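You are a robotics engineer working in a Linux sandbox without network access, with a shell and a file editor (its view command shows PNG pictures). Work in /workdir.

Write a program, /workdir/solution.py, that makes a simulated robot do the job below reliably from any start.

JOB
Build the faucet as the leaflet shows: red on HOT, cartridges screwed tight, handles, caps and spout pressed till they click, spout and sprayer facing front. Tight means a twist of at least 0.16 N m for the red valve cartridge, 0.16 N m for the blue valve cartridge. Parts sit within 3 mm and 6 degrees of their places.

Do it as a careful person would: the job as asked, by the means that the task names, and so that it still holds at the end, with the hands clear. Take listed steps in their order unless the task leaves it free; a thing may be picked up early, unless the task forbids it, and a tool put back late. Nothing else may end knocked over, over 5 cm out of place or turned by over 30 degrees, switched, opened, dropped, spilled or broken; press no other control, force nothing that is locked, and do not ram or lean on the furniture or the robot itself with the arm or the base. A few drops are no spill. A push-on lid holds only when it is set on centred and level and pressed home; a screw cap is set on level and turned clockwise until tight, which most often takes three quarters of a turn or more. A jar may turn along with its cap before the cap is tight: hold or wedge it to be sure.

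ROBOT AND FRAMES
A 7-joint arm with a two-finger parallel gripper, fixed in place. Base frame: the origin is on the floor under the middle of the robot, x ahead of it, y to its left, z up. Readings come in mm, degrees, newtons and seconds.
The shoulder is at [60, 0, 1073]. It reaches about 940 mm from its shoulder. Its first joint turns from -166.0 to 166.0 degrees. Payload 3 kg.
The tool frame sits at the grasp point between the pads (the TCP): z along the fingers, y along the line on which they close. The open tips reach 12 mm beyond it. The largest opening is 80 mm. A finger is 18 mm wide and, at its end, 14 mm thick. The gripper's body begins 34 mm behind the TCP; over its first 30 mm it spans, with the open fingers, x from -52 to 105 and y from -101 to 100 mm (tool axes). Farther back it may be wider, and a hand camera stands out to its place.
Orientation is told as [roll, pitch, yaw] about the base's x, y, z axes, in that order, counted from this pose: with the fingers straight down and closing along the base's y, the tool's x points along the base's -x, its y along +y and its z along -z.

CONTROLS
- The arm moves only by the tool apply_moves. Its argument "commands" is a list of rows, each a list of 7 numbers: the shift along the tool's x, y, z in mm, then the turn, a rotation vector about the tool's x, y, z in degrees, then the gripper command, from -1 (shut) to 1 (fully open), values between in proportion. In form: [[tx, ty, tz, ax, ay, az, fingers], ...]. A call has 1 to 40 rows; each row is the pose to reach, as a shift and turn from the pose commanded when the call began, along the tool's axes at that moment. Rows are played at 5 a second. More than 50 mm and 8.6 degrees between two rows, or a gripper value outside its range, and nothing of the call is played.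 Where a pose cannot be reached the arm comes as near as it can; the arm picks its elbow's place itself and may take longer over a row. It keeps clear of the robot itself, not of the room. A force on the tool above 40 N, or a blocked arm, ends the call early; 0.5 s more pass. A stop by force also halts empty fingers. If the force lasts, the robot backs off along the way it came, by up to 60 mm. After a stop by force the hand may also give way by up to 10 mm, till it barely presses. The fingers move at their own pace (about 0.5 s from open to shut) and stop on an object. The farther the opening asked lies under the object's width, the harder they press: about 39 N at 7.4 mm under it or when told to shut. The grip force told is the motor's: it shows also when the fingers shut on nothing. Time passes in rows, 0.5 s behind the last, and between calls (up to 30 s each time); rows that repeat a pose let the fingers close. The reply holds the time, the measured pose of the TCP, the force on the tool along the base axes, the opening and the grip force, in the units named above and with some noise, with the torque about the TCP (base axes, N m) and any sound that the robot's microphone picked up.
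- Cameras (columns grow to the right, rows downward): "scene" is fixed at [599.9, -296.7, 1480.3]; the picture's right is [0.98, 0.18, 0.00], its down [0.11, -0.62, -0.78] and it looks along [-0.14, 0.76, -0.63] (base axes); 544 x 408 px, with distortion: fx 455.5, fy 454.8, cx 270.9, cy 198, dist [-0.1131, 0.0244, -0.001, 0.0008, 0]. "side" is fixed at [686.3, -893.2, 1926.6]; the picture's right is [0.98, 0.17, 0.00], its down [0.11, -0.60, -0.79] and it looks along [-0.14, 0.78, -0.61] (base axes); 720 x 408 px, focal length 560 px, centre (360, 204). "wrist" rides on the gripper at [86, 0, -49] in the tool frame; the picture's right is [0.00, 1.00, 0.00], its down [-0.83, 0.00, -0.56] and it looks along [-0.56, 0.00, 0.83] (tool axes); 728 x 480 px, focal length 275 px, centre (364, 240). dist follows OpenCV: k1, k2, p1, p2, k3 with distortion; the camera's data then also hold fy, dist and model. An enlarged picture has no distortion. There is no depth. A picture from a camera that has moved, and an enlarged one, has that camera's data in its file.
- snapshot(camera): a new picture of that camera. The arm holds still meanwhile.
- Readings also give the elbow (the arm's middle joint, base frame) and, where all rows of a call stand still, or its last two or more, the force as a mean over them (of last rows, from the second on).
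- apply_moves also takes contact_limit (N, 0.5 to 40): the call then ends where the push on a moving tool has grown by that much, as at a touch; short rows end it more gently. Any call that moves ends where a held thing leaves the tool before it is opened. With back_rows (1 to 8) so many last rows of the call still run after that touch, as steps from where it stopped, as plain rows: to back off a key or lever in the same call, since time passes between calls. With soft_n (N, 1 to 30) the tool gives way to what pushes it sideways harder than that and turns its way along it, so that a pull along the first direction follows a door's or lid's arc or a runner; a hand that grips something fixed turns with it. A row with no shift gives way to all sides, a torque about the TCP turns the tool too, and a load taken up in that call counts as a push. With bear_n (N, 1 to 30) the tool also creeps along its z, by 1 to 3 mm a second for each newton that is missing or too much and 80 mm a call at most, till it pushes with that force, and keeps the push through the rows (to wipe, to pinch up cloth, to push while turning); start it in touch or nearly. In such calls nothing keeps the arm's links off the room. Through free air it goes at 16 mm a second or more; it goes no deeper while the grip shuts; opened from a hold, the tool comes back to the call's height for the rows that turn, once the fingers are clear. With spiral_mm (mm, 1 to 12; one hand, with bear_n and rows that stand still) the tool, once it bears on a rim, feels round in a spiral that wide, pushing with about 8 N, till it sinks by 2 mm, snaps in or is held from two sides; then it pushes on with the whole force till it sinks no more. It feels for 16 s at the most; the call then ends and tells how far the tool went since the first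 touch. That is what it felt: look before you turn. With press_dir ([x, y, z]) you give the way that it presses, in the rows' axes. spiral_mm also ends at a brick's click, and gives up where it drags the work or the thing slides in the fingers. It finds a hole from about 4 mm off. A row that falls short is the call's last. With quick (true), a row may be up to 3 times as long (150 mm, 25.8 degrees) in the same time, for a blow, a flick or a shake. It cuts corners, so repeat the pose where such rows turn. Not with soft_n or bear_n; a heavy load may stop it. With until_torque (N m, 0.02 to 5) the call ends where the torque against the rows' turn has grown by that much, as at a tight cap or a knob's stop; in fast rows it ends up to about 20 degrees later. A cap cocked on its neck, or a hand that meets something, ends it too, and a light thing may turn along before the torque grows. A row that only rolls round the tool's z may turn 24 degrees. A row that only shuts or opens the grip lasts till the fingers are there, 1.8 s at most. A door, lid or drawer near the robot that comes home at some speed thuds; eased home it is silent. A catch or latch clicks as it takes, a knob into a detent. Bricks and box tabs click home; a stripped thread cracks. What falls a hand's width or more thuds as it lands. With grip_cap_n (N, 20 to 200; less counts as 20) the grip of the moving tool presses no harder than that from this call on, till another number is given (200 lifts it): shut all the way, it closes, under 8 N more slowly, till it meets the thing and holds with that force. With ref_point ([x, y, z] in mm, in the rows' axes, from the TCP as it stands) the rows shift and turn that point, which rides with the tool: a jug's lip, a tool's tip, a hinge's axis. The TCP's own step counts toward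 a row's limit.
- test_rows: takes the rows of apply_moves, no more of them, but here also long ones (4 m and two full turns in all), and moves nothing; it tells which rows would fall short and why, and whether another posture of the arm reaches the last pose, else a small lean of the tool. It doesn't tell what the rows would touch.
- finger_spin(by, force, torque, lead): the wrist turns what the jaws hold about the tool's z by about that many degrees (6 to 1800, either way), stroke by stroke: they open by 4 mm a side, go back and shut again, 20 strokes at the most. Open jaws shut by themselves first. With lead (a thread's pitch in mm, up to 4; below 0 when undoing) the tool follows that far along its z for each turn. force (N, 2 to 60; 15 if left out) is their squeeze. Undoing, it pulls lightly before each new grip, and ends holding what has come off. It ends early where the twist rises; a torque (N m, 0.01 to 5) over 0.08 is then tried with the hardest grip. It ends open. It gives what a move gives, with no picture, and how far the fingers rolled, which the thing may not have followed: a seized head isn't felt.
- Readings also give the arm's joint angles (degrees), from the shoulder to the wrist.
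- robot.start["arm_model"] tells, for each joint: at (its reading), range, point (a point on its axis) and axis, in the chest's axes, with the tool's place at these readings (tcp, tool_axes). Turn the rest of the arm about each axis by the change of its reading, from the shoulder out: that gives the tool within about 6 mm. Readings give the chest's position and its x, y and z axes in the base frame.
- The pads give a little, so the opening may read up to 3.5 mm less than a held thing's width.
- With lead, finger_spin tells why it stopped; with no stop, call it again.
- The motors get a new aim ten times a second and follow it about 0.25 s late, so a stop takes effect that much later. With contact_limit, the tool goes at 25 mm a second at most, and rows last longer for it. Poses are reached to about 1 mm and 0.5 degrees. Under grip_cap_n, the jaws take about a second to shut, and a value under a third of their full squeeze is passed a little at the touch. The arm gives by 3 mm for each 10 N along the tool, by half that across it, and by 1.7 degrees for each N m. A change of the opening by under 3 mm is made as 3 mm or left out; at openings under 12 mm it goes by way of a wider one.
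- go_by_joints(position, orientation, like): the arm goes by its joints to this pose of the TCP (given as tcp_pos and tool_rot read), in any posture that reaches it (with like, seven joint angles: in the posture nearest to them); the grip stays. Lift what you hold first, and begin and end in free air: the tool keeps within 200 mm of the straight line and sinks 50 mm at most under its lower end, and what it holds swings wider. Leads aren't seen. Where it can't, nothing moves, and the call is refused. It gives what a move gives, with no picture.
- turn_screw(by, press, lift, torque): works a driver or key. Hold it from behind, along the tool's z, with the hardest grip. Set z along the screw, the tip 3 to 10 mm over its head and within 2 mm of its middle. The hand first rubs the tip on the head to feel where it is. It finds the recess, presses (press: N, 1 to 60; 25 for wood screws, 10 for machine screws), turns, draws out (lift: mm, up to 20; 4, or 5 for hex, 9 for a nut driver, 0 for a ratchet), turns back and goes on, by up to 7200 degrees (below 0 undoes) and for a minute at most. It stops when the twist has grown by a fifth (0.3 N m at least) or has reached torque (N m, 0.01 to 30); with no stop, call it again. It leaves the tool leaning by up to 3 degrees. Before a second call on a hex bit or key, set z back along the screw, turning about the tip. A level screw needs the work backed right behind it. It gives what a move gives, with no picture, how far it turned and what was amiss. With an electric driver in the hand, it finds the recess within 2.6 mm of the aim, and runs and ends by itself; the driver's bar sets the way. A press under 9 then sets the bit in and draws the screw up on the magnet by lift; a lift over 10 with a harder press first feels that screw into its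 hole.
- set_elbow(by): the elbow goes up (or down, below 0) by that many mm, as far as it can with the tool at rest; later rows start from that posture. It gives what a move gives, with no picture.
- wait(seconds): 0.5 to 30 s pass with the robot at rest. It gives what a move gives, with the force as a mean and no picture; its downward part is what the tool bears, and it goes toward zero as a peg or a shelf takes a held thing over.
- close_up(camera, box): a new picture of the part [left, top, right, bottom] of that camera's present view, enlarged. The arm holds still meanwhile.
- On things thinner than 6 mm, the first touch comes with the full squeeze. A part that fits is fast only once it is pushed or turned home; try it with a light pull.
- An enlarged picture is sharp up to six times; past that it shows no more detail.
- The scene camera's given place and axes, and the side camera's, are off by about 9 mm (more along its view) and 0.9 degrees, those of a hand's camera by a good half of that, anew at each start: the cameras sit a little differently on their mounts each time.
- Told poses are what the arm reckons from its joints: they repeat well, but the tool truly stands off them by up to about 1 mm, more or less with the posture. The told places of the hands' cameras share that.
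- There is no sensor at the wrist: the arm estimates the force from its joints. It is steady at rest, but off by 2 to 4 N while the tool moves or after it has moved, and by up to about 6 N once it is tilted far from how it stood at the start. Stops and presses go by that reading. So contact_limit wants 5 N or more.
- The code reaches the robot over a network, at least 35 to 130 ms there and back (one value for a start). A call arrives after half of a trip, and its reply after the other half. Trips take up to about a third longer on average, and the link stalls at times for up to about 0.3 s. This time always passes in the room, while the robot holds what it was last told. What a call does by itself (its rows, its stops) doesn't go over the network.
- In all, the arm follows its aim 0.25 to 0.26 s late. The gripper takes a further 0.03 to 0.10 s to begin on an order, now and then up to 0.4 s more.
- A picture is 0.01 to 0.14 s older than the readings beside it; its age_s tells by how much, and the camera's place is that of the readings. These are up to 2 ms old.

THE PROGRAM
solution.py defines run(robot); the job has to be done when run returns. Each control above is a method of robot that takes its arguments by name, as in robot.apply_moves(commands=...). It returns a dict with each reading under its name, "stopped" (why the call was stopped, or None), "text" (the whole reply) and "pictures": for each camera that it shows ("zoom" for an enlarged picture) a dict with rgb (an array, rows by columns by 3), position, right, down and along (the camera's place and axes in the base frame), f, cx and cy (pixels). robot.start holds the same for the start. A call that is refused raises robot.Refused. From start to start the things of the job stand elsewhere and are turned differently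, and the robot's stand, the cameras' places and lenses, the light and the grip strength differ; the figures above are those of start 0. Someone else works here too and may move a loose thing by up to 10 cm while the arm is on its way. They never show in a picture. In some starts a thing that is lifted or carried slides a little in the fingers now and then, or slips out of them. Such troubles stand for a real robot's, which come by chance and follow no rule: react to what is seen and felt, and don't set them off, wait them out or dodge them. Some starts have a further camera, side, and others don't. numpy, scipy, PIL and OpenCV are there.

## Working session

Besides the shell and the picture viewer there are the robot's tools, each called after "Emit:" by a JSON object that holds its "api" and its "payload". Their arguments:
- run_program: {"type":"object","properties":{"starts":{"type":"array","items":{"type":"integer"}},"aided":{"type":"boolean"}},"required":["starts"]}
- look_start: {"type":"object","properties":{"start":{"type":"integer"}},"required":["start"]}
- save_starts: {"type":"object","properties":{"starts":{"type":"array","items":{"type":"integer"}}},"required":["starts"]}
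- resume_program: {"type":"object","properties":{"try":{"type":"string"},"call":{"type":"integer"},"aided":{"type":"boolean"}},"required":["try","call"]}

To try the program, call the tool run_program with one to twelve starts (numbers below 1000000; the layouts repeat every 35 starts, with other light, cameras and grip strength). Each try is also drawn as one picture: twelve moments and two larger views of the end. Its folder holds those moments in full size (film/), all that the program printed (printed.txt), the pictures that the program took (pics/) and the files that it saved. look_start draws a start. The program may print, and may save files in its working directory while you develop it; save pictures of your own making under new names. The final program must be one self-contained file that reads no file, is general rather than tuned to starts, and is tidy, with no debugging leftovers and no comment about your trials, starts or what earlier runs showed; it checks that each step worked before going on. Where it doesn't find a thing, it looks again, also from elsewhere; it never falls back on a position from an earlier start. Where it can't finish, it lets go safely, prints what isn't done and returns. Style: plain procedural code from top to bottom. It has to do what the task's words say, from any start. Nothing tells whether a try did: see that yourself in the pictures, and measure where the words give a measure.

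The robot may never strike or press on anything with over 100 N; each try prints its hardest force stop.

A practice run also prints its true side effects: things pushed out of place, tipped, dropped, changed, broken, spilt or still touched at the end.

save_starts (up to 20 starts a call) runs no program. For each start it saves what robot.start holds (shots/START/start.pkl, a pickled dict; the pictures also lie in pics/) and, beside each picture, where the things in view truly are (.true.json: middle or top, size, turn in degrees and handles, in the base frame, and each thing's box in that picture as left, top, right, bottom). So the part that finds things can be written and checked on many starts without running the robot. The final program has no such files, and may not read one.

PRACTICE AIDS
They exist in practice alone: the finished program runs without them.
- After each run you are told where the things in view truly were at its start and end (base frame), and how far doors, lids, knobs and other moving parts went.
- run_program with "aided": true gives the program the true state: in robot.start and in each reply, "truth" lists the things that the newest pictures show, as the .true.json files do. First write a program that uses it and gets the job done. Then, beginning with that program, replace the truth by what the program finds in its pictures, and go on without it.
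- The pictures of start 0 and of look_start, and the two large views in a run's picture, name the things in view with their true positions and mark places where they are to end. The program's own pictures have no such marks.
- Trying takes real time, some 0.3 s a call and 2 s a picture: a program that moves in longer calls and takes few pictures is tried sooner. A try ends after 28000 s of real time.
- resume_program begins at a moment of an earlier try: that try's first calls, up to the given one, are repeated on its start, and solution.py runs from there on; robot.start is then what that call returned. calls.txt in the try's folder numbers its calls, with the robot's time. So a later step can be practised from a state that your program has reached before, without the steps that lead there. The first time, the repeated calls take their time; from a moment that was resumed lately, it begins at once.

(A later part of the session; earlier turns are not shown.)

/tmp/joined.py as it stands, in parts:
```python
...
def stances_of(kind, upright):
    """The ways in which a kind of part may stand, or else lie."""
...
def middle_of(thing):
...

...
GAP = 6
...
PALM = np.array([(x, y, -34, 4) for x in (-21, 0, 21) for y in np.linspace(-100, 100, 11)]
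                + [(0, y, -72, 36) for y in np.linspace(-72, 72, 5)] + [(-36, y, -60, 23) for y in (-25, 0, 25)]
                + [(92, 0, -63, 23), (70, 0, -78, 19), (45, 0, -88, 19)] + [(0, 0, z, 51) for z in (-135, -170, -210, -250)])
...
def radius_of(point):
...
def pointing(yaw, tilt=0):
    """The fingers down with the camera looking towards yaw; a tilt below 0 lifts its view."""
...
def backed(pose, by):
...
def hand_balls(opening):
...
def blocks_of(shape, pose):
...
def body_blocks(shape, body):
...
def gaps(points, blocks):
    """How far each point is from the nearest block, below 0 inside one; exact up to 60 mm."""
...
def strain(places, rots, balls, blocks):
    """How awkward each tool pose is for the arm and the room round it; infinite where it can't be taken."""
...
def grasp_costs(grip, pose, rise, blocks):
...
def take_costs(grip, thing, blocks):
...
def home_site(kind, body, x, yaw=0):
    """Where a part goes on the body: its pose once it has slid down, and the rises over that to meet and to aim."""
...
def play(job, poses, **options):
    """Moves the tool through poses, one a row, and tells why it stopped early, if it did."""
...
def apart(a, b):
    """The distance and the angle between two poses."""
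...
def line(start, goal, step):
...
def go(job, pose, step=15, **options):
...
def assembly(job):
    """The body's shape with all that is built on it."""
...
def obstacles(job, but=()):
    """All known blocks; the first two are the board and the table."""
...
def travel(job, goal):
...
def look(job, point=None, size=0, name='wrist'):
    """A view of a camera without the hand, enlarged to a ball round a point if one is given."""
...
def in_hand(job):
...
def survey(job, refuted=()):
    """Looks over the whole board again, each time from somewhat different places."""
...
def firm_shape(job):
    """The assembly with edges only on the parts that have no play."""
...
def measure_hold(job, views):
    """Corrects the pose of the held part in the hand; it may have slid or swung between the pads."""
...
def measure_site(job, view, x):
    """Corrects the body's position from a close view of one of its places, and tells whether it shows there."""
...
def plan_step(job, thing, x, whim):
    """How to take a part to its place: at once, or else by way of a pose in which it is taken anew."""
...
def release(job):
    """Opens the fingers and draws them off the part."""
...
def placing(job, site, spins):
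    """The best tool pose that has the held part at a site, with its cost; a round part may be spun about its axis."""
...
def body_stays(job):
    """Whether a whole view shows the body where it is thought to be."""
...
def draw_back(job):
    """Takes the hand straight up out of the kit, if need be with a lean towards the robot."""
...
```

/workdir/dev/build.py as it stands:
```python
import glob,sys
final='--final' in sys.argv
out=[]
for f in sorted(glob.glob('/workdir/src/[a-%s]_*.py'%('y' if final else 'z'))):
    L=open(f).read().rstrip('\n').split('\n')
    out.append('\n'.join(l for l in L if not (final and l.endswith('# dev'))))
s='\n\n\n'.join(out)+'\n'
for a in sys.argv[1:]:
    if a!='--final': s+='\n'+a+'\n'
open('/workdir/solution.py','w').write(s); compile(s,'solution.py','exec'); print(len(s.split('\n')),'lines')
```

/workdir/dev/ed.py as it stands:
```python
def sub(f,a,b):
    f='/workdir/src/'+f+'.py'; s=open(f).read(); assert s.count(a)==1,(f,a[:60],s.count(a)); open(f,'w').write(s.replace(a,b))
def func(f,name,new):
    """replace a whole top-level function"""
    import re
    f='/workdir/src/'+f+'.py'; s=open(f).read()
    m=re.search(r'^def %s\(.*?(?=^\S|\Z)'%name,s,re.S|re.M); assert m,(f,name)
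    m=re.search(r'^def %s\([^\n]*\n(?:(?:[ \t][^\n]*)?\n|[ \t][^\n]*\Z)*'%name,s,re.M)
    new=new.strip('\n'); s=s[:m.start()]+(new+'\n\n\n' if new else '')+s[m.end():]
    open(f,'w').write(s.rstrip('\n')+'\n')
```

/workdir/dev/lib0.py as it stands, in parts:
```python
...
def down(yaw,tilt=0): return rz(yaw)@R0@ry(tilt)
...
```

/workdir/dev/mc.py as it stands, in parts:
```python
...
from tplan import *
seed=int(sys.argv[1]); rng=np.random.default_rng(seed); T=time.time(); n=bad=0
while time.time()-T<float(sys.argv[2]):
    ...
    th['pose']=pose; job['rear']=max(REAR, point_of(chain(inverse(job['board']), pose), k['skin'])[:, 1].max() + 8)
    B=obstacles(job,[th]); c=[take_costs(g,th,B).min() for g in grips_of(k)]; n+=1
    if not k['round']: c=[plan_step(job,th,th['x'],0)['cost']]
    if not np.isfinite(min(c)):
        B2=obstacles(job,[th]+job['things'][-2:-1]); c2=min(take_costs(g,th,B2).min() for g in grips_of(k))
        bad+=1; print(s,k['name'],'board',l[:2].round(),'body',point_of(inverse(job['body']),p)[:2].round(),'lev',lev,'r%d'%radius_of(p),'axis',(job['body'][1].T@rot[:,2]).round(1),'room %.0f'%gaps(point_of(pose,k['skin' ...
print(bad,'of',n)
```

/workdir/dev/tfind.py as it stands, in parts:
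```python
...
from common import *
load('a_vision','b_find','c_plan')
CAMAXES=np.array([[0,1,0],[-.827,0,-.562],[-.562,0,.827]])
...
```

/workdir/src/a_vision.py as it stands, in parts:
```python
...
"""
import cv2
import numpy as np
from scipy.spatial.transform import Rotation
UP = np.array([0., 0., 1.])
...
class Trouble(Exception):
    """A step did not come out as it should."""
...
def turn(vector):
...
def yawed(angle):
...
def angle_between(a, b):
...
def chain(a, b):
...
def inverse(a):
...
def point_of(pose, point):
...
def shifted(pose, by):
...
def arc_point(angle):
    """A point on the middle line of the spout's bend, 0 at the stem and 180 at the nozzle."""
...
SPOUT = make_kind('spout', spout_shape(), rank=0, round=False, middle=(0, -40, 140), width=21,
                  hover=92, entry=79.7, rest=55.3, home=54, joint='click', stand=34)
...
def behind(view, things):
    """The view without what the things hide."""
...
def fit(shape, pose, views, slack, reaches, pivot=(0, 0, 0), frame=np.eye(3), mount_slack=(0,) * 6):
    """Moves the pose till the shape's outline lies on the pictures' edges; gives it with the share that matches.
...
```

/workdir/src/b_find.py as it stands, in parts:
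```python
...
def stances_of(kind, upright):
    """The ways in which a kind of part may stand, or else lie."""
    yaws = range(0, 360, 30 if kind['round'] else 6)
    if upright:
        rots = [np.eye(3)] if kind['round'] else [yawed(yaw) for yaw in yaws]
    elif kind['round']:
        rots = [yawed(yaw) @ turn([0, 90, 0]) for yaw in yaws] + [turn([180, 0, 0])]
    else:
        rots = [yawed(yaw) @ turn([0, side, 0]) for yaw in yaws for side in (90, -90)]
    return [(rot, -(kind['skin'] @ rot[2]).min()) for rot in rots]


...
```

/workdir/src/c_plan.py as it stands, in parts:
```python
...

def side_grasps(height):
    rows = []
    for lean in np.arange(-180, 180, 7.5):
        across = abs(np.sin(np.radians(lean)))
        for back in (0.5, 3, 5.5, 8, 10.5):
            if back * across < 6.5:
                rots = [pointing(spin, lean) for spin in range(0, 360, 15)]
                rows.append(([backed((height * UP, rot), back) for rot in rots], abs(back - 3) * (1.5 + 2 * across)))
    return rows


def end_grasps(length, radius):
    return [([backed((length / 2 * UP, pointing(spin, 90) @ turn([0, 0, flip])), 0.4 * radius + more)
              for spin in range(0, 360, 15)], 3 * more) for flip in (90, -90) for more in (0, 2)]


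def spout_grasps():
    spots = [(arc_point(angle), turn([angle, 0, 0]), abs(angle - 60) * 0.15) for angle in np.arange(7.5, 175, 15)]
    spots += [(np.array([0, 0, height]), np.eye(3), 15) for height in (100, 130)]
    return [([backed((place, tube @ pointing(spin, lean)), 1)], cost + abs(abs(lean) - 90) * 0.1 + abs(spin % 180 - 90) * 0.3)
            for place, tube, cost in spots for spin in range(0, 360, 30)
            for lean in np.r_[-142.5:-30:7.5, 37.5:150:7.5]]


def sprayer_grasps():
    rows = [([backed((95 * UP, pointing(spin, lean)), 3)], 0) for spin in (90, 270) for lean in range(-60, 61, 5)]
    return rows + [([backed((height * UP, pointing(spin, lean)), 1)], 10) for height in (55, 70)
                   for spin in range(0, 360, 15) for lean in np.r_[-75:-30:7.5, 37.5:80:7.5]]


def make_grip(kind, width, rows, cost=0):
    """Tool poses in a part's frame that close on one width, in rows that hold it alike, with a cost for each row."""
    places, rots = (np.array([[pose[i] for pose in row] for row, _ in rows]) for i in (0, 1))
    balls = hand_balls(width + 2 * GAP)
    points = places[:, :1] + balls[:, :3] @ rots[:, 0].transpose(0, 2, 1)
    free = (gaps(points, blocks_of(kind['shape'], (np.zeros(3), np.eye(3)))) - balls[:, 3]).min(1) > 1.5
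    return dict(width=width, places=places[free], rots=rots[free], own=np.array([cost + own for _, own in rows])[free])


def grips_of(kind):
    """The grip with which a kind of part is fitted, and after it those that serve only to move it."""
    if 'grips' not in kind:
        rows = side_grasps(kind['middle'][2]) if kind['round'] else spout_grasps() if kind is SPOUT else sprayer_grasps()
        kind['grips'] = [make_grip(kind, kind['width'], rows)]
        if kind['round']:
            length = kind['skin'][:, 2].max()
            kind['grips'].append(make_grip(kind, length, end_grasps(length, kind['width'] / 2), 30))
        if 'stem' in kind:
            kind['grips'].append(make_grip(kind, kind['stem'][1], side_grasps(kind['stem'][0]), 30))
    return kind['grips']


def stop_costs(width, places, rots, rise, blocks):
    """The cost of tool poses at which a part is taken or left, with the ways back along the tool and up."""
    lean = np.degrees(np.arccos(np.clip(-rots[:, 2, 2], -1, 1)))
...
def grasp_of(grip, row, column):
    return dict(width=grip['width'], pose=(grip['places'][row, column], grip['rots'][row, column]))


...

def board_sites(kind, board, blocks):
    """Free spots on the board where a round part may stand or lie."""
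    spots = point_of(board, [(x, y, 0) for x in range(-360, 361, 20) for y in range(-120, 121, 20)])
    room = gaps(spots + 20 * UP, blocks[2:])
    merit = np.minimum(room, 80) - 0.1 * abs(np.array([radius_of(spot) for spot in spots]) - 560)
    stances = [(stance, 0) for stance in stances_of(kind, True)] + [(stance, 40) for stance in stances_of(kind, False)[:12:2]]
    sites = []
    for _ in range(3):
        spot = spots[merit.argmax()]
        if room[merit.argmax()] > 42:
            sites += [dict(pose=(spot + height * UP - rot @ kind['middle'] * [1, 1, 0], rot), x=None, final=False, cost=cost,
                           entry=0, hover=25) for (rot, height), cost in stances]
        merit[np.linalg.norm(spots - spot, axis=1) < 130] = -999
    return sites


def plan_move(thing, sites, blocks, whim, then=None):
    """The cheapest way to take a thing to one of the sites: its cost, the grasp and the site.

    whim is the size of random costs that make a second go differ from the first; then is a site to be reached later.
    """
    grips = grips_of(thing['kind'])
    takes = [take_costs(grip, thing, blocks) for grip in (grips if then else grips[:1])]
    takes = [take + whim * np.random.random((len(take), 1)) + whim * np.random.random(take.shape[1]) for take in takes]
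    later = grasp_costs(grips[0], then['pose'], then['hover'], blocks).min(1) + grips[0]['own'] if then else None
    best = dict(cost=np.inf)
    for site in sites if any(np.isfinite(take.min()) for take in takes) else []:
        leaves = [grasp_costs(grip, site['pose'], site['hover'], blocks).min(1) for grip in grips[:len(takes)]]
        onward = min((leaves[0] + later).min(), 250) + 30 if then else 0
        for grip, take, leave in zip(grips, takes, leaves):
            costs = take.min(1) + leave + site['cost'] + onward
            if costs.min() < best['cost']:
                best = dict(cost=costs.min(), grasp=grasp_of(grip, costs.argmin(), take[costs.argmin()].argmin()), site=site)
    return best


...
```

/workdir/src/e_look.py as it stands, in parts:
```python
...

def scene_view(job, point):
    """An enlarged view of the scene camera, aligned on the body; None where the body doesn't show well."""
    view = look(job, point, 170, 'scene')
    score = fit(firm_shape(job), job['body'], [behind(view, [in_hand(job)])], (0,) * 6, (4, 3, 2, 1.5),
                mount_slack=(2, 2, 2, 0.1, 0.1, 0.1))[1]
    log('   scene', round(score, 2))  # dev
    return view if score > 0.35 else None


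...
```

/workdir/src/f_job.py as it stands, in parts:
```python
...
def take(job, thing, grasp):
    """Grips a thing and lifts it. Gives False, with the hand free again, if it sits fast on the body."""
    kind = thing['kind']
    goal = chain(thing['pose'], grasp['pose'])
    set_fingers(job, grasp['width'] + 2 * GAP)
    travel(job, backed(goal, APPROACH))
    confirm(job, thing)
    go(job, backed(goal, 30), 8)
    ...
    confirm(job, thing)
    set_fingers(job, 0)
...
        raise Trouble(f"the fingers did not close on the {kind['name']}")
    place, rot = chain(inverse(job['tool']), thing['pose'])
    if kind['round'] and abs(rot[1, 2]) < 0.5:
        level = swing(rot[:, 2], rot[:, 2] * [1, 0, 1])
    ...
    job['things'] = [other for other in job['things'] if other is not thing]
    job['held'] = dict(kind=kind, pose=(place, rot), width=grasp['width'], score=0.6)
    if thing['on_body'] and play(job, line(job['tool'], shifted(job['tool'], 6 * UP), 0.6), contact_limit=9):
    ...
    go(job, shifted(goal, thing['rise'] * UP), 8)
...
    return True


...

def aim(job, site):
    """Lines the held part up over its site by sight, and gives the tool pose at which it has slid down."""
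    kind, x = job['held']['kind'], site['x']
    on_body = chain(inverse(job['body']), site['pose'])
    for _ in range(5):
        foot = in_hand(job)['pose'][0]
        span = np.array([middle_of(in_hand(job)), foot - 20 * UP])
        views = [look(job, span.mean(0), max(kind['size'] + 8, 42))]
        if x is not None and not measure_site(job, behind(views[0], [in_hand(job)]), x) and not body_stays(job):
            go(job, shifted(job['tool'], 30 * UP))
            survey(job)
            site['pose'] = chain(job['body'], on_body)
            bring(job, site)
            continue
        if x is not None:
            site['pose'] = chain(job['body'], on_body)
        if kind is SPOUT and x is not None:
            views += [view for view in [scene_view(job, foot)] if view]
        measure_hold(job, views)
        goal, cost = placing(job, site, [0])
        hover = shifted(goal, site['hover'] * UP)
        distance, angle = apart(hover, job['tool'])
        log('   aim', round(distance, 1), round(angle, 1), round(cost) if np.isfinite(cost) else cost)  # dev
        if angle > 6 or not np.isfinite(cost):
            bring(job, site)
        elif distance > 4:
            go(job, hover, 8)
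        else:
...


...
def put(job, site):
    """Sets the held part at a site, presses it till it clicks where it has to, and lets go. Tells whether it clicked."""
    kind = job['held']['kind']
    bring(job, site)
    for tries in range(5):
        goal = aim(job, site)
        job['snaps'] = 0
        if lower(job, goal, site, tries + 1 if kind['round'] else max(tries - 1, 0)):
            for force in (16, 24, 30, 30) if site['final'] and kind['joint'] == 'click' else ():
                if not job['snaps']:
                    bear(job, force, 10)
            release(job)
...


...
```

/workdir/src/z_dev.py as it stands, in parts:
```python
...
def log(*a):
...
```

```bash
cd /workdir && python3 - <<'E'
import sys; sys.path.insert(0,'dev')
from ed import *
func('c_plan','side_grasps','''
def round_grasps(height, leans, backs, skews=(0,)):
    rows = []
    for lean, back, skew in product(leans, backs, skews):
        across = abs(np.sin(np.radians(lean)))
        if back * across < 6.5 or skew:
            rots = [pointing(spin, lean) @ yawed(skew) for spin in range(0, 360, 15)]
            rows.append(([backed((height * UP, rot), back) for rot in rots], abs(back - 3) * (1.5 + 2 * across)))
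    return rows
''')
func('c_plan','end_grasps','')
sub('a_vision',"import cv2\n","from itertools import product\n\nimport cv2\n")
func('c_plan','spout_grasps','''
def spout_grasps():
    spots = [(arc_point(angle), turn([angle, 0, 0]), abs(angle - 60) * 0.15) for angle in np.arange(7.5, 175, 15)]
    spots += [(height * UP, np.eye(3), 15) for height in (100, 130)]
    leans = np.r_[-142.5:-30:7.5, 37.5:150:7.5]
    ways = list(product(range(0, 360, 30), leans, [1])) + list(product((0, 180), leans, [4.5]))
    return [([backed((place, tube @ pointing(spin, lean)), back)], cost + abs(abs(lean) - 90) / 10 + abs(spin % 180 - 90) * 0.3 + back)
            for place, tube, cost in spots for spin, lean, back in ways]
''')
func('c_plan','sprayer_grasps','''
def sprayer_grasps():
    ways = list(product([95], (90, 270), range(-60, 61, 5), [3]))
    ways += product((50, 65, 80), range(0, 360, 15), np.r_[-120:-30:7.5, 37.5:121:7.5], (1, 5))
    return [([backed((height * UP, pointing(spin, lean)), back)], 0 if height == 95 else 10 + back)
            for height, spin, lean, back in ways]
''')
func('c_plan','make_grip','''
def make_grip(kind, width, rows, exact):
    """Tool poses in a part's frame that close on one width, in rows that hold it alike, with a cost for each row."""
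    places, rots = (np.array([[pose[i] for pose in row] for row, _ in rows]) for i in (0, 1))
    balls = hand_balls(width + 2 * GAP)
    points = places[:, :1] + balls[:, :3] @ rots[:, 0].transpose(0, 2, 1)
    free = (gaps(points, blocks_of(kind['shape'], (np.zeros(3), np.eye(3)))) - balls[:, 3]).min(1) > 1.5
    own = np.array([cost for _, cost in rows]) + (0 if exact else 40)
    return dict(width=width, exact=exact, places=places[free], rots=rots[free], own=own[free])
''')
func('c_plan','grips_of','''
def grips_of(kind):
    """The exact grip with which a kind of part is fitted, and after it the rough ones that serve only to move it."""
    if 'grips' not in kind:
        leans, backs = np.arange(-180, 180, 7.5), (0.5, 3, 5.5, 8, 10.5)
        rows = round_grasps(kind['middle'][2], leans, backs) if kind['round'] else spout_grasps() if kind is SPOUT else sprayer_grasps()
        kind['grips'] = [make_grip(kind, kind['width'], rows, True)]
        length = kind['skin'][:, 2].max()
        for skew in (30, 60, 90) if kind['round'] else ():
            rows = round_grasps(length / 2, np.r_[-120:-59:15, 60:121:15], kind['width'] / 5 + np.array([0, 3]), (skew, -skew))
            kind['grips'].append(make_grip(kind, yawed(skew)[0] @ [kind['width'], -length, 0], rows, False))
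        if 'stem' in kind:
            kind['grips'].append(make_grip(kind, kind['stem'][1], round_grasps(kind['stem'][0], leans[::2], backs), False))
    return kind['grips']
''')
sub('c_plan',"return dict(width=grip['width'], pose=","return dict(width=grip['width'], exact=grip['exact'], pose=")
func('c_plan','board_sites','''
def board_sites(kind, board, blocks):
    """Free spots on the board where a part may lie, and a round one stand."""
    spots = point_of(board, [(x, y, 0) for x in range(-360, 361, 20) for y in range(-100, 121, 20)])
    merit = np.minimum(gaps(spots + 20 * UP, blocks[2:]), 100) - 0.1 * abs(np.array([radius_of(spot) for spot in spots]) - 560)
    stances = stances_of(kind, True) + stances_of(kind, False)[:12:2] if kind['round'] else stances_of(kind, False)[::5]
    sites = []
    for _ in range(3):
        spot = spots[merit.argmax()]
        merit[np.linalg.norm(spots - spot, axis=1) < 130] = -999
        for rot, height in stances:
            pose = spot + height * UP - rot @ kind['middle'] * [1, 1, 0], rot
            points = point_of(pose, kind['skin'])
            if gaps(points, blocks[2:]).min() > 15 and (abs(point_of(inverse(board), points))[:, :2] < [420, 165]).all():
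                sites.append(dict(pose=pose, x=None, final=False, cost=40 * (rot[2, 2] < 0.5), hover=30))
    return sites
''')
sub('c_plan',"""        leaves = [grasp_costs(grip, site['pose'], site['hover'], blocks).min(1) for grip in grips[:len(takes)]]
        onward = min((leaves[0] + later).min(), 250) + 30 if then else 0
        for grip, take, leave in zip(grips, takes, leaves):
            costs = take.min(1) + leave + site['cost'] + onward
""","""        onward = min((grasp_costs(grips[0], site['pose'], site['hover'], blocks).min(1) + later).min(), 250) + 30 if then else 0
        for grip, take in zip(grips, takes):
            costs = take.min(1) + site['cost'] + onward
            open_rows = costs < best['cost']
            rest = dict(grip, places=grip['places'][open_rows], rots=grip['rots'][open_rows])
            costs[open_rows] += grasp_costs(rest, site['pose'], site['hover'], blocks).min(1)
""")
sub('f_job',"""    if kind['round']:
        return board_sites(kind, job['board'], blocks)
    return [home_site(kind, job['body'], x, yaw) for yaw in range(30, 360, 30)]
""","""    turned = [] if kind['round'] else [home_site(kind, job['body'], x, yaw) for yaw in range(30, 360, 30)]
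    return turned + board_sites(kind, job['board'], blocks)
""")
sub('f_job',"    if not -5 < job['reading']['grip_width'] - grasp['width'] < 4:","    if not (grasp['width'] - 5 if grasp['exact'] else 5) < job['reading']['grip_width'] < grasp['width'] + 5:")
sub('f_job',"    if kind['round'] and abs(rot[1, 2]) < 0.5:","    if kind['round'] and grasp['exact']:")
sub('f_job',"dict(kind=kind, pose=(place, rot), width=grasp['width'], score=0.6)","dict(grasp, kind=kind, pose=(place, rot), score=0.6)")
sub('f_job',"    measure_hold(job, [look(job, middle_of(in_hand(job)) - 8 * UP, kind['size'] + 16)])\n","    if grasp['exact']:\n        measure_hold(job, [look(job, middle_of(in_hand(job)) - 8 * UP, kind['size'] + 16)])\n")
func('f_job','bring','''
def bring(job, site, extra):
    """Carries the held part over a site, extra higher than it is aimed from. Gives the tool pose at which it would rest there."""
    goal, cost = placing(job, site, range(0, 360, 5))
    log('   placing cost', np.round(cost), 'lean', round(angle_between(goal[1][:, 2], -UP)))  # dev
    if not np.isfinite(cost):
        raise Trouble(f"the {job['held']['kind']['name']} can't be put down as it is held")
    travel(job, shifted(goal, (site['hover'] + extra) * UP))
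    return goal
''')
func('f_job','aim','''
def aim(job, site):
    """Lines the held part up over its place on the body by sight, and gives the tool pose at which it has slid down."""
    kind = job['held']['kind']
    on_body = chain(inverse(job['body']), site['pose'])
    for _ in range(6):
        foot = in_hand(job)['pose'][0]
        views = [look(job, (middle_of(in_hand(job)) + foot) / 2 - 14 * UP, max(kind['size'] + 12, 46))]
        found = measure_site(job, behind(views[0], [in_hand(job)]), site['x']) or body_stays(job)
        if found:
            measure_hold(job, views + (scene_views(job, foot) if kind is SPOUT else []))
        else:
            draw_back(job)
            survey(job)
        site['pose'] = chain(job['body'], on_body)
        goal, cost = placing(job, site, [0])
        hover = shifted(goal, site['hover'] * UP)
        distance, angle = apart(hover, job['tool'])
        log('   aim', round(distance, 1), round(angle, 1), np.round(cost))  # dev
        if not found or angle > 6 or not np.isfinite(cost):
            bring(job, site, 0)
        elif distance > 4:
            go(job, hover, 8)
        else:
            return goal
    raise Trouble(f"the {kind['name']} could not be lined up")
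''')
func('e_look','scene_view','''
def scene_views(job, point):
    """An enlarged view of the scene camera, aligned on the body, or none where the body doesn't show well."""
    view = look(job, point, 170, 'scene')
    score = fit(firm_shape(job), job['body'], [behind(view, [in_hand(job)])], (0,) * 6, (4, 3, 2, 1.5),
                mount_slack=(2, 2, 2, 0.1, 0.1, 0.1))[1]
    log('   scene', round(score, 2))  # dev
    return [view] if score > 0.35 else []
''')
sub('f_job',"""    kind = job['held']['kind']
    bring(job, site)
""","""    kind = job['held']['kind']
    if site['x'] is None:
        goal = bring(job, site, 0)
        play(job, line(job['tool'], shifted(goal, -5 * UP), 1.5), contact_limit=6)
        release(job)
        return False
    # The hand comes in high, as the part may have slid down in the fingers on the way.
    bring(job, site, 14)
""")
E
python3 dev/build.py
sed -i "s/if not k\['round'\]: c=/if not k['round']: t1=time.time(); c=/" dev/mc.py
(python3 dev/mc.py 1 150 "range(9)" > /tmp/a.txt 2>&1 & python3 dev/mc.py 2 150 "[9,10]" > /tmp/b.txt 2>&1; wait); tail -22 /tmp/a.txt; tail -12 /tmp/b.txt
```

```text
1674 lines
32 red cap board [-194.   35.] body [-194.   -5.] lev 0 r703 axis [0.8 0.7 0. ] room 9 nospout inf
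32 valve cover board [399. 144.] body [399. 104.] lev 0 r872 axis [ 0. -0. -1.] room 33 nospout inf
4 red cap board [-75. -26.] body [-76. -66.] lev 0 r560 axis [-0.  0. -1.] room 2 nospout inf
6 valve cover board [-357.   59.] body [-358.   20.] lev 0 r786 axis [-0.8 -0.6  0. ] room 11 nospout 19
3 blue cap board [70. 79.] body [ 90. -42.] lev 22.4 r680 axis [-0.6  0.8  0. ] room 0 nospout inf
22 blue cap board [-66. 194.] body [ 17. -85.] lev -12 r852 axis [-1.  -0.2  0. ] room 19 nospout inf
10 blue cap board [ -4. 125.] body [ 40. -73.] lev 0 r826 axis [-0.5  0.9  0. ] room 9 nospout inf
5 blue cap board [ 86. -26.] body [ 86. -66.] lev 0 r450 axis [0.2 1.  0. ] room 3 nospout inf
8 blue cap board [67. 61.] body [ 30. -14.] lev 36.3 r657 axis [-1.  -0.3  0. ] room 0 nospout inf
13 valve cover board [187. 142.] body [-198.   -6.] lev 0 r689 axis [-0.  0. -1.] room 2 nospout inf
14 red cap board [-127.  -27.] body [-128.  -65.] lev 0 r580 axis [-0.5  0.9  0. ] room 0 nospout inf
17 red cap board [-194.    9.] body [-194.  -31.] lev 0 r701 axis [ 0.9 -0.4  0. ] room 10 nospout inf
11 blue cap board [113.   3.] body [114. -37.] lev 22.4 r580 axis [ 0.8 -0.5  0. ] room 0 nospout inf
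5 red cap board [-113.  -41.] body [-113.  -81.] lev 0 r462 axis [0. 1. 0.] room 18 nospout inf
31 valve cover board [-362.   17.] body [-362.  -20.] lev 0 r726 axis [ 0.  0. -1.] room 61 nospout 12
30 valve cover board [-449.  109.] body [-449.   68.] lev -12 r848 axis [-0.8  0.6  0. ] room 49 nospout 34
23 red cap board [-199.   41.] body [-200.    1.] lev 0 r647 axis [ 0.1 -1.   0. ] room 15 nospout inf
34 red cap board [33. 53.] body [-38.  21.] lev 36.3 r547 axis [-0.1 -1.   0. ] room 0 nospout inf
20 blue cap board [18. 14.] body [ 40. -73.] lev 0 r502 axis [-0.6 -0.8  0. ] room 8 nospout inf
33 blue cap board [ 47. 105.] body [23.  9.] lev 36.3 r756 axis [-0.8 -0.6  0. ] room 0 nospout inf
22 blue cartridge board [-236.  223.] body [ 187. -115.] lev -12 r933 axis [-0. -0. -1.] room 48 nospout inf
28 of 259
17 sprayer board [174.  24.] body [174. -15.] lev 22.4 r660 axis [ 0.1 -1.   0. ] room 0 nospout inf
20 sprayer board [199.  92.] body [214.  19.] lev 0 r649 axis [-0.1  1.   0. ] room 10 nospout inf
13 sprayer board [272. 104.] body [-265.   59.] lev 0 r674 axis [-0.6  0.8  0. ] room 11 nospout inf
27 sprayer board [177. 144.] body [-176. -137.] lev 0 r728 axis [-0.9  0.4  0. ] room 43 nospout inf
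30 sprayer board [233. 132.] body [232.  92.] lev 0 r685 axis [ 0.9 -0.5  0. ] room 15 nospout inf
11 sprayer board [305. 201.] body [306. 161.] lev -12 r818 axis [-1.   0.2  0. ] room 61 nospout inf
6 sprayer board [258. 127.] body [258.  88.] lev 0 r802 axis [1.  0.1 0. ] room 17 nospout inf
32 sprayer board [231.  37.] body [231.  -4.] lev 0 r709 axis [-1.  -0.2  0. ] room 15 nospout inf
22 sprayer board [172. 211.] body [-221. -100.] lev -12 r845 axis [-1.   0.2  0. ] room 38 nospout inf
9 of 34
```

```bash
cd /workdir && python3 - <<'E'
t=open('dev/mc.py').read()
t=t.replace("seed=int(","""def why(job,th):
    B=obstacles(job,[th]); best=(-99,)
    names=['board','table','leaflet','wall','st0','st1','spoutstand','spraystand','slab','deck']+['body']*(len(body_blocks(assembly(job),job['body']))-2)+[o['kind']['name'] for o in job['things'] if o is not th for _ in blocks_of(o['kind']['shape'],o['pose'])]
    for gi,g in enumerate(grips_of(th['kind'])):
        P=point_of(th['pose'],g['places']).reshape(-1,3); R=(th['pose'][1]@g['rots']).reshape(-1,3,3)
        ok=(R[:,2,2]<-.2)&np.isfinite(strain(P,R,PALM[:1],[])); P,R=P[ok],R[ok]
        if not len(P): continue
        balls=hand_balls(g['width']+2*GAP); pts=P[:,None]+balls[:,:3]@R.transpose(0,2,1); room=gaps(pts,B)-balls[:,3]; i=room.min(1).argmax()
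        if room[i].min()>best[0]:
            lim=sorted((round(float((gaps(pts[i],[b])-balls[:,3]).min()),1),n,int((gaps(pts[i],[b])-balls[:,3]).argmin())) for b,n in zip(B,names))[:2]
            best=(room[i].min(),'grip',gi,'lean',round(angle_between(R[i][:,2],-UP)),lim)
    return best[1:]
seed=int(""")
t=t.replace("""        B2=obstacles(job,[th]+job['things'][-2:-1]); c2=min(take_costs(g,th,B2).min() for g in grips_of(k))
""","").replace("'nospout %.0f'%c2","*why(job,th)").replace("    if not k['round']: t1=time.time(); c=[plan_step(job,th,th['x'],0)['cost']]\n","").replace("'room %.0f'%gaps(point_of(pose,k['skin']),B[4:]).min(),","")
open('dev/mc.py','w').write(t)
E
(python3 dev/mc.py 1 100 "range(9)" > /tmp/a.txt 2>&1 & python3 dev/mc.py 2 40 "[9,10]" > /tmp/b.txt 2>&1; wait); tail -22 /tmp/a.txt; tail -12 /tmp/b.txt
```

```text
20 red handle board [-341.   29.] body [-320.  -91.] lev 0 r533 axis [-0.8  0.6  0. ] grip 1 lean 41 [(6.1, 'board', 1), (13.0, 'spout', 68)]
5 blue cap board [140.  10.] body [140. -30.] lev 22.4 r494 axis [ 0.5 -0.9  0. ] grip 0 lean 8 [(-2.2, 'body', 17), (-1.1, 'body', 74)]
17 red cap board [-323.  -11.] body [-323.  -51.] lev 0 r746 axis [-0.3 -0.9  0. ] grip 3 lean 15 [(1.0, 'spout', 73), (2.4, 'board', 7)]
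24 red cartridge board [-284.  159.] body [-277.   13.] lev 0 r829 axis [-0.4  0.9  0. ] grip 1 lean 15 [(2.5, 'board', 25), (2.8, 'spout', 70)]
11 blue cap board [65. -9.] body [ 65. -49.] lev 22.4 r563 axis [ 0. -0. -1.] grip 0 lean 38 [(-1.2, 'deck', 18), (1.6, 'slab', 24)]
28 red cap board [-172.   59.] body [-173.   19.] lev 22.4 r722 axis [ 0.1 -1.   0. ] grip 2 lean 30 [(1.5, 'slab', 8), (2.8, 'deck', 7)]
0 red cap board [-164.  -24.] body [-164.  -65.] lev 0 r637 axis [-0.1 -1.   0. ] grip 0 lean 15 [(0.4, 'slab', 17), (1.2, 'board', 7)]
32 red cap board [-194.   35.] body [-194.   -5.] lev 0 r703 axis [0.8 0.7 0. ] grip 2 lean 15 [(-3.3, 'board', 1), (-0.2, 'slab', 25)]
32 valve cover board [399. 144.] body [399. 104.] lev 0 r872 axis [ 0. -0. -1.] grip 1 lean 60 [(-9.8, 'table', 34), (-6.9, 'board', 67)]
4 red cap board [-75. -26.] body [-76. -66.] lev 0 r560 axis [-0.  0. -1.] grip 0 lean 0 [(-1.2, 'slab', 27), (-0.7, 'board', 0)]
6 valve cover board [-357.   59.] body [-358.   20.] lev 0 r786 axis [-0.8 -0.6  0. ] grip 2 lean 47 [(1.5, 'spout', 68), (1.9, 'spout', 8)]
3 blue cap board [70. 79.] body [ 90. -42.] lev 22.4 r680 axis [-0.6  0.8  0. ] grip 0 lean 38 [(1.1, 'slab', 7), (8.9, 'deck', 17)]
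22 blue cap board [-66. 194.] body [ 17. -85.] lev -12 r852 axis [-1.  -0.2  0. ] grip 3 lean 30 [(-21.9, 'body', 67), (-21.8, 'body', 67)]
10 blue cap board [ -4. 125.] body [ 40. -73.] lev 0 r826 axis [-0.5  0.9  0. ] grip 1 lean 15 [(-5.9, 'body', 77), (-5.2, 'body', 77)]
5 blue cap board [ 86. -26.] body [ 86. -66.] lev 0 r450 axis [0.2 1.  0. ] grip 1 lean 33 [(-4.8, 'slab', 20), (-4.2, 'board', 24)]
8 blue cap board [67. 61.] body [ 30. -14.] lev 36.3 r657 axis [-1.  -0.3  0. ] grip 0 lean 30 [(-0.3, 'deck', 7), (-0.1, 'body', 70)]
13 valve cover board [187. 142.] body [-198.   -6.] lev 0 r689 axis [-0.  0. -1.] grip 0 lean 15 [(-1.8, 'slab', 10), (0.6, 'body', 70)]
14 red cap board [-127.  -27.] body [-128.  -65.] lev 0 r580 axis [-0.5  0.9  0. ] grip 1 lean 33 [(-4.2, 'board', 7), (-1.7, 'slab', 0)]
17 red cap board [-194.    9.] body [-194.  -31.] lev 0 r701 axis [ 0.9 -0.4  0. ] grip 0 lean 15 [(-1.1, 'slab', 25), (1.2, 'board', 0)]
11 blue cap board [113.   3.] body [114. -37.] lev 22.4 r580 axis [ 0.8 -0.5  0. ] grip 2 lean 33 [(-1.3, 'body', 72), (-1.2, 'slab', 25)]
20 of 176
22 sprayer board [172. 211.] body [-221. -100.] lev -12 r845 axis [-1.   0.2  0. ] grip 0 lean 31 [(-9.8, 'board', 35), (-8.7, 'table', 18)]
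15 sprayer board [406. 117.] body [401. -28.] lev 0 r849 axis [-0.9  0.4  0. ] grip 0 lean 30 [(-5.1, 'board', 34), (4.3, 'table', 18)]
22 spout board [-362.  105.] body [315.   1.] lev 0 r891 axis [ 1.  -0.3  0. ] grip 0 lean 30 [(-8.6, 'board', 34), (2.3, 'table', 18)]
5 sprayer board [196. 140.] body [196. 100.] lev 0 r632 axis [ 1.  -0.3  0. ] grip 0 lean 33 [(-6.6, 'body', 44), (-4.6, 'slab', 55)]
27 sprayer board [ 72. 101.] body [-70. -94.] lev 0 r653 axis [-0.9  0.5  0. ] grip 0 lean 21 [(-4.3, 'leaflet', 34), (-3.7, 'body', 66)]
31 sprayer board [209. -18.] body [209. -57.] lev 0 r532 axis [ 0.3 -1.   0. ] grip 0 lean 21 [(-2.9, 'slab', 1), (-2.4, 'board', 25)]
21 sprayer board [219. 117.] body [219.  77.] lev 0 r753 axis [-1.   0.1  0. ] grip 0 lean 23 [(-1.8, 'st1', 31), (-1.0, 'leaflet', 44)]
8 sprayer board [209.  63.] body [172. -20.] lev 22.4 r697 axis [0.4 0.9 0. ] grip 0 lean 30 [(-0.1, 'slab', 31), (1.4, 'body', 1)]
14 sprayer board [387. 198.] body [387. 159.] lev -12 r881 axis [ 1.  -0.3  0. ]
28 sprayer board [288. 156.] body [287. 118.] lev 0 r748 axis [0.9 0.3 0. ] grip 0 lean 15 [(-0.3, 'board', 1), (6.0, 'leaflet', 56)]
29 sprayer board [131.  57.] body [-100.   28.] lev 36.3 r568 axis [ 0.9 -0.4  0. ] grip 0 lean 49 [(-4.8, 'body', 14), (-3.5, 'board', 56)]
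19 of 109
```

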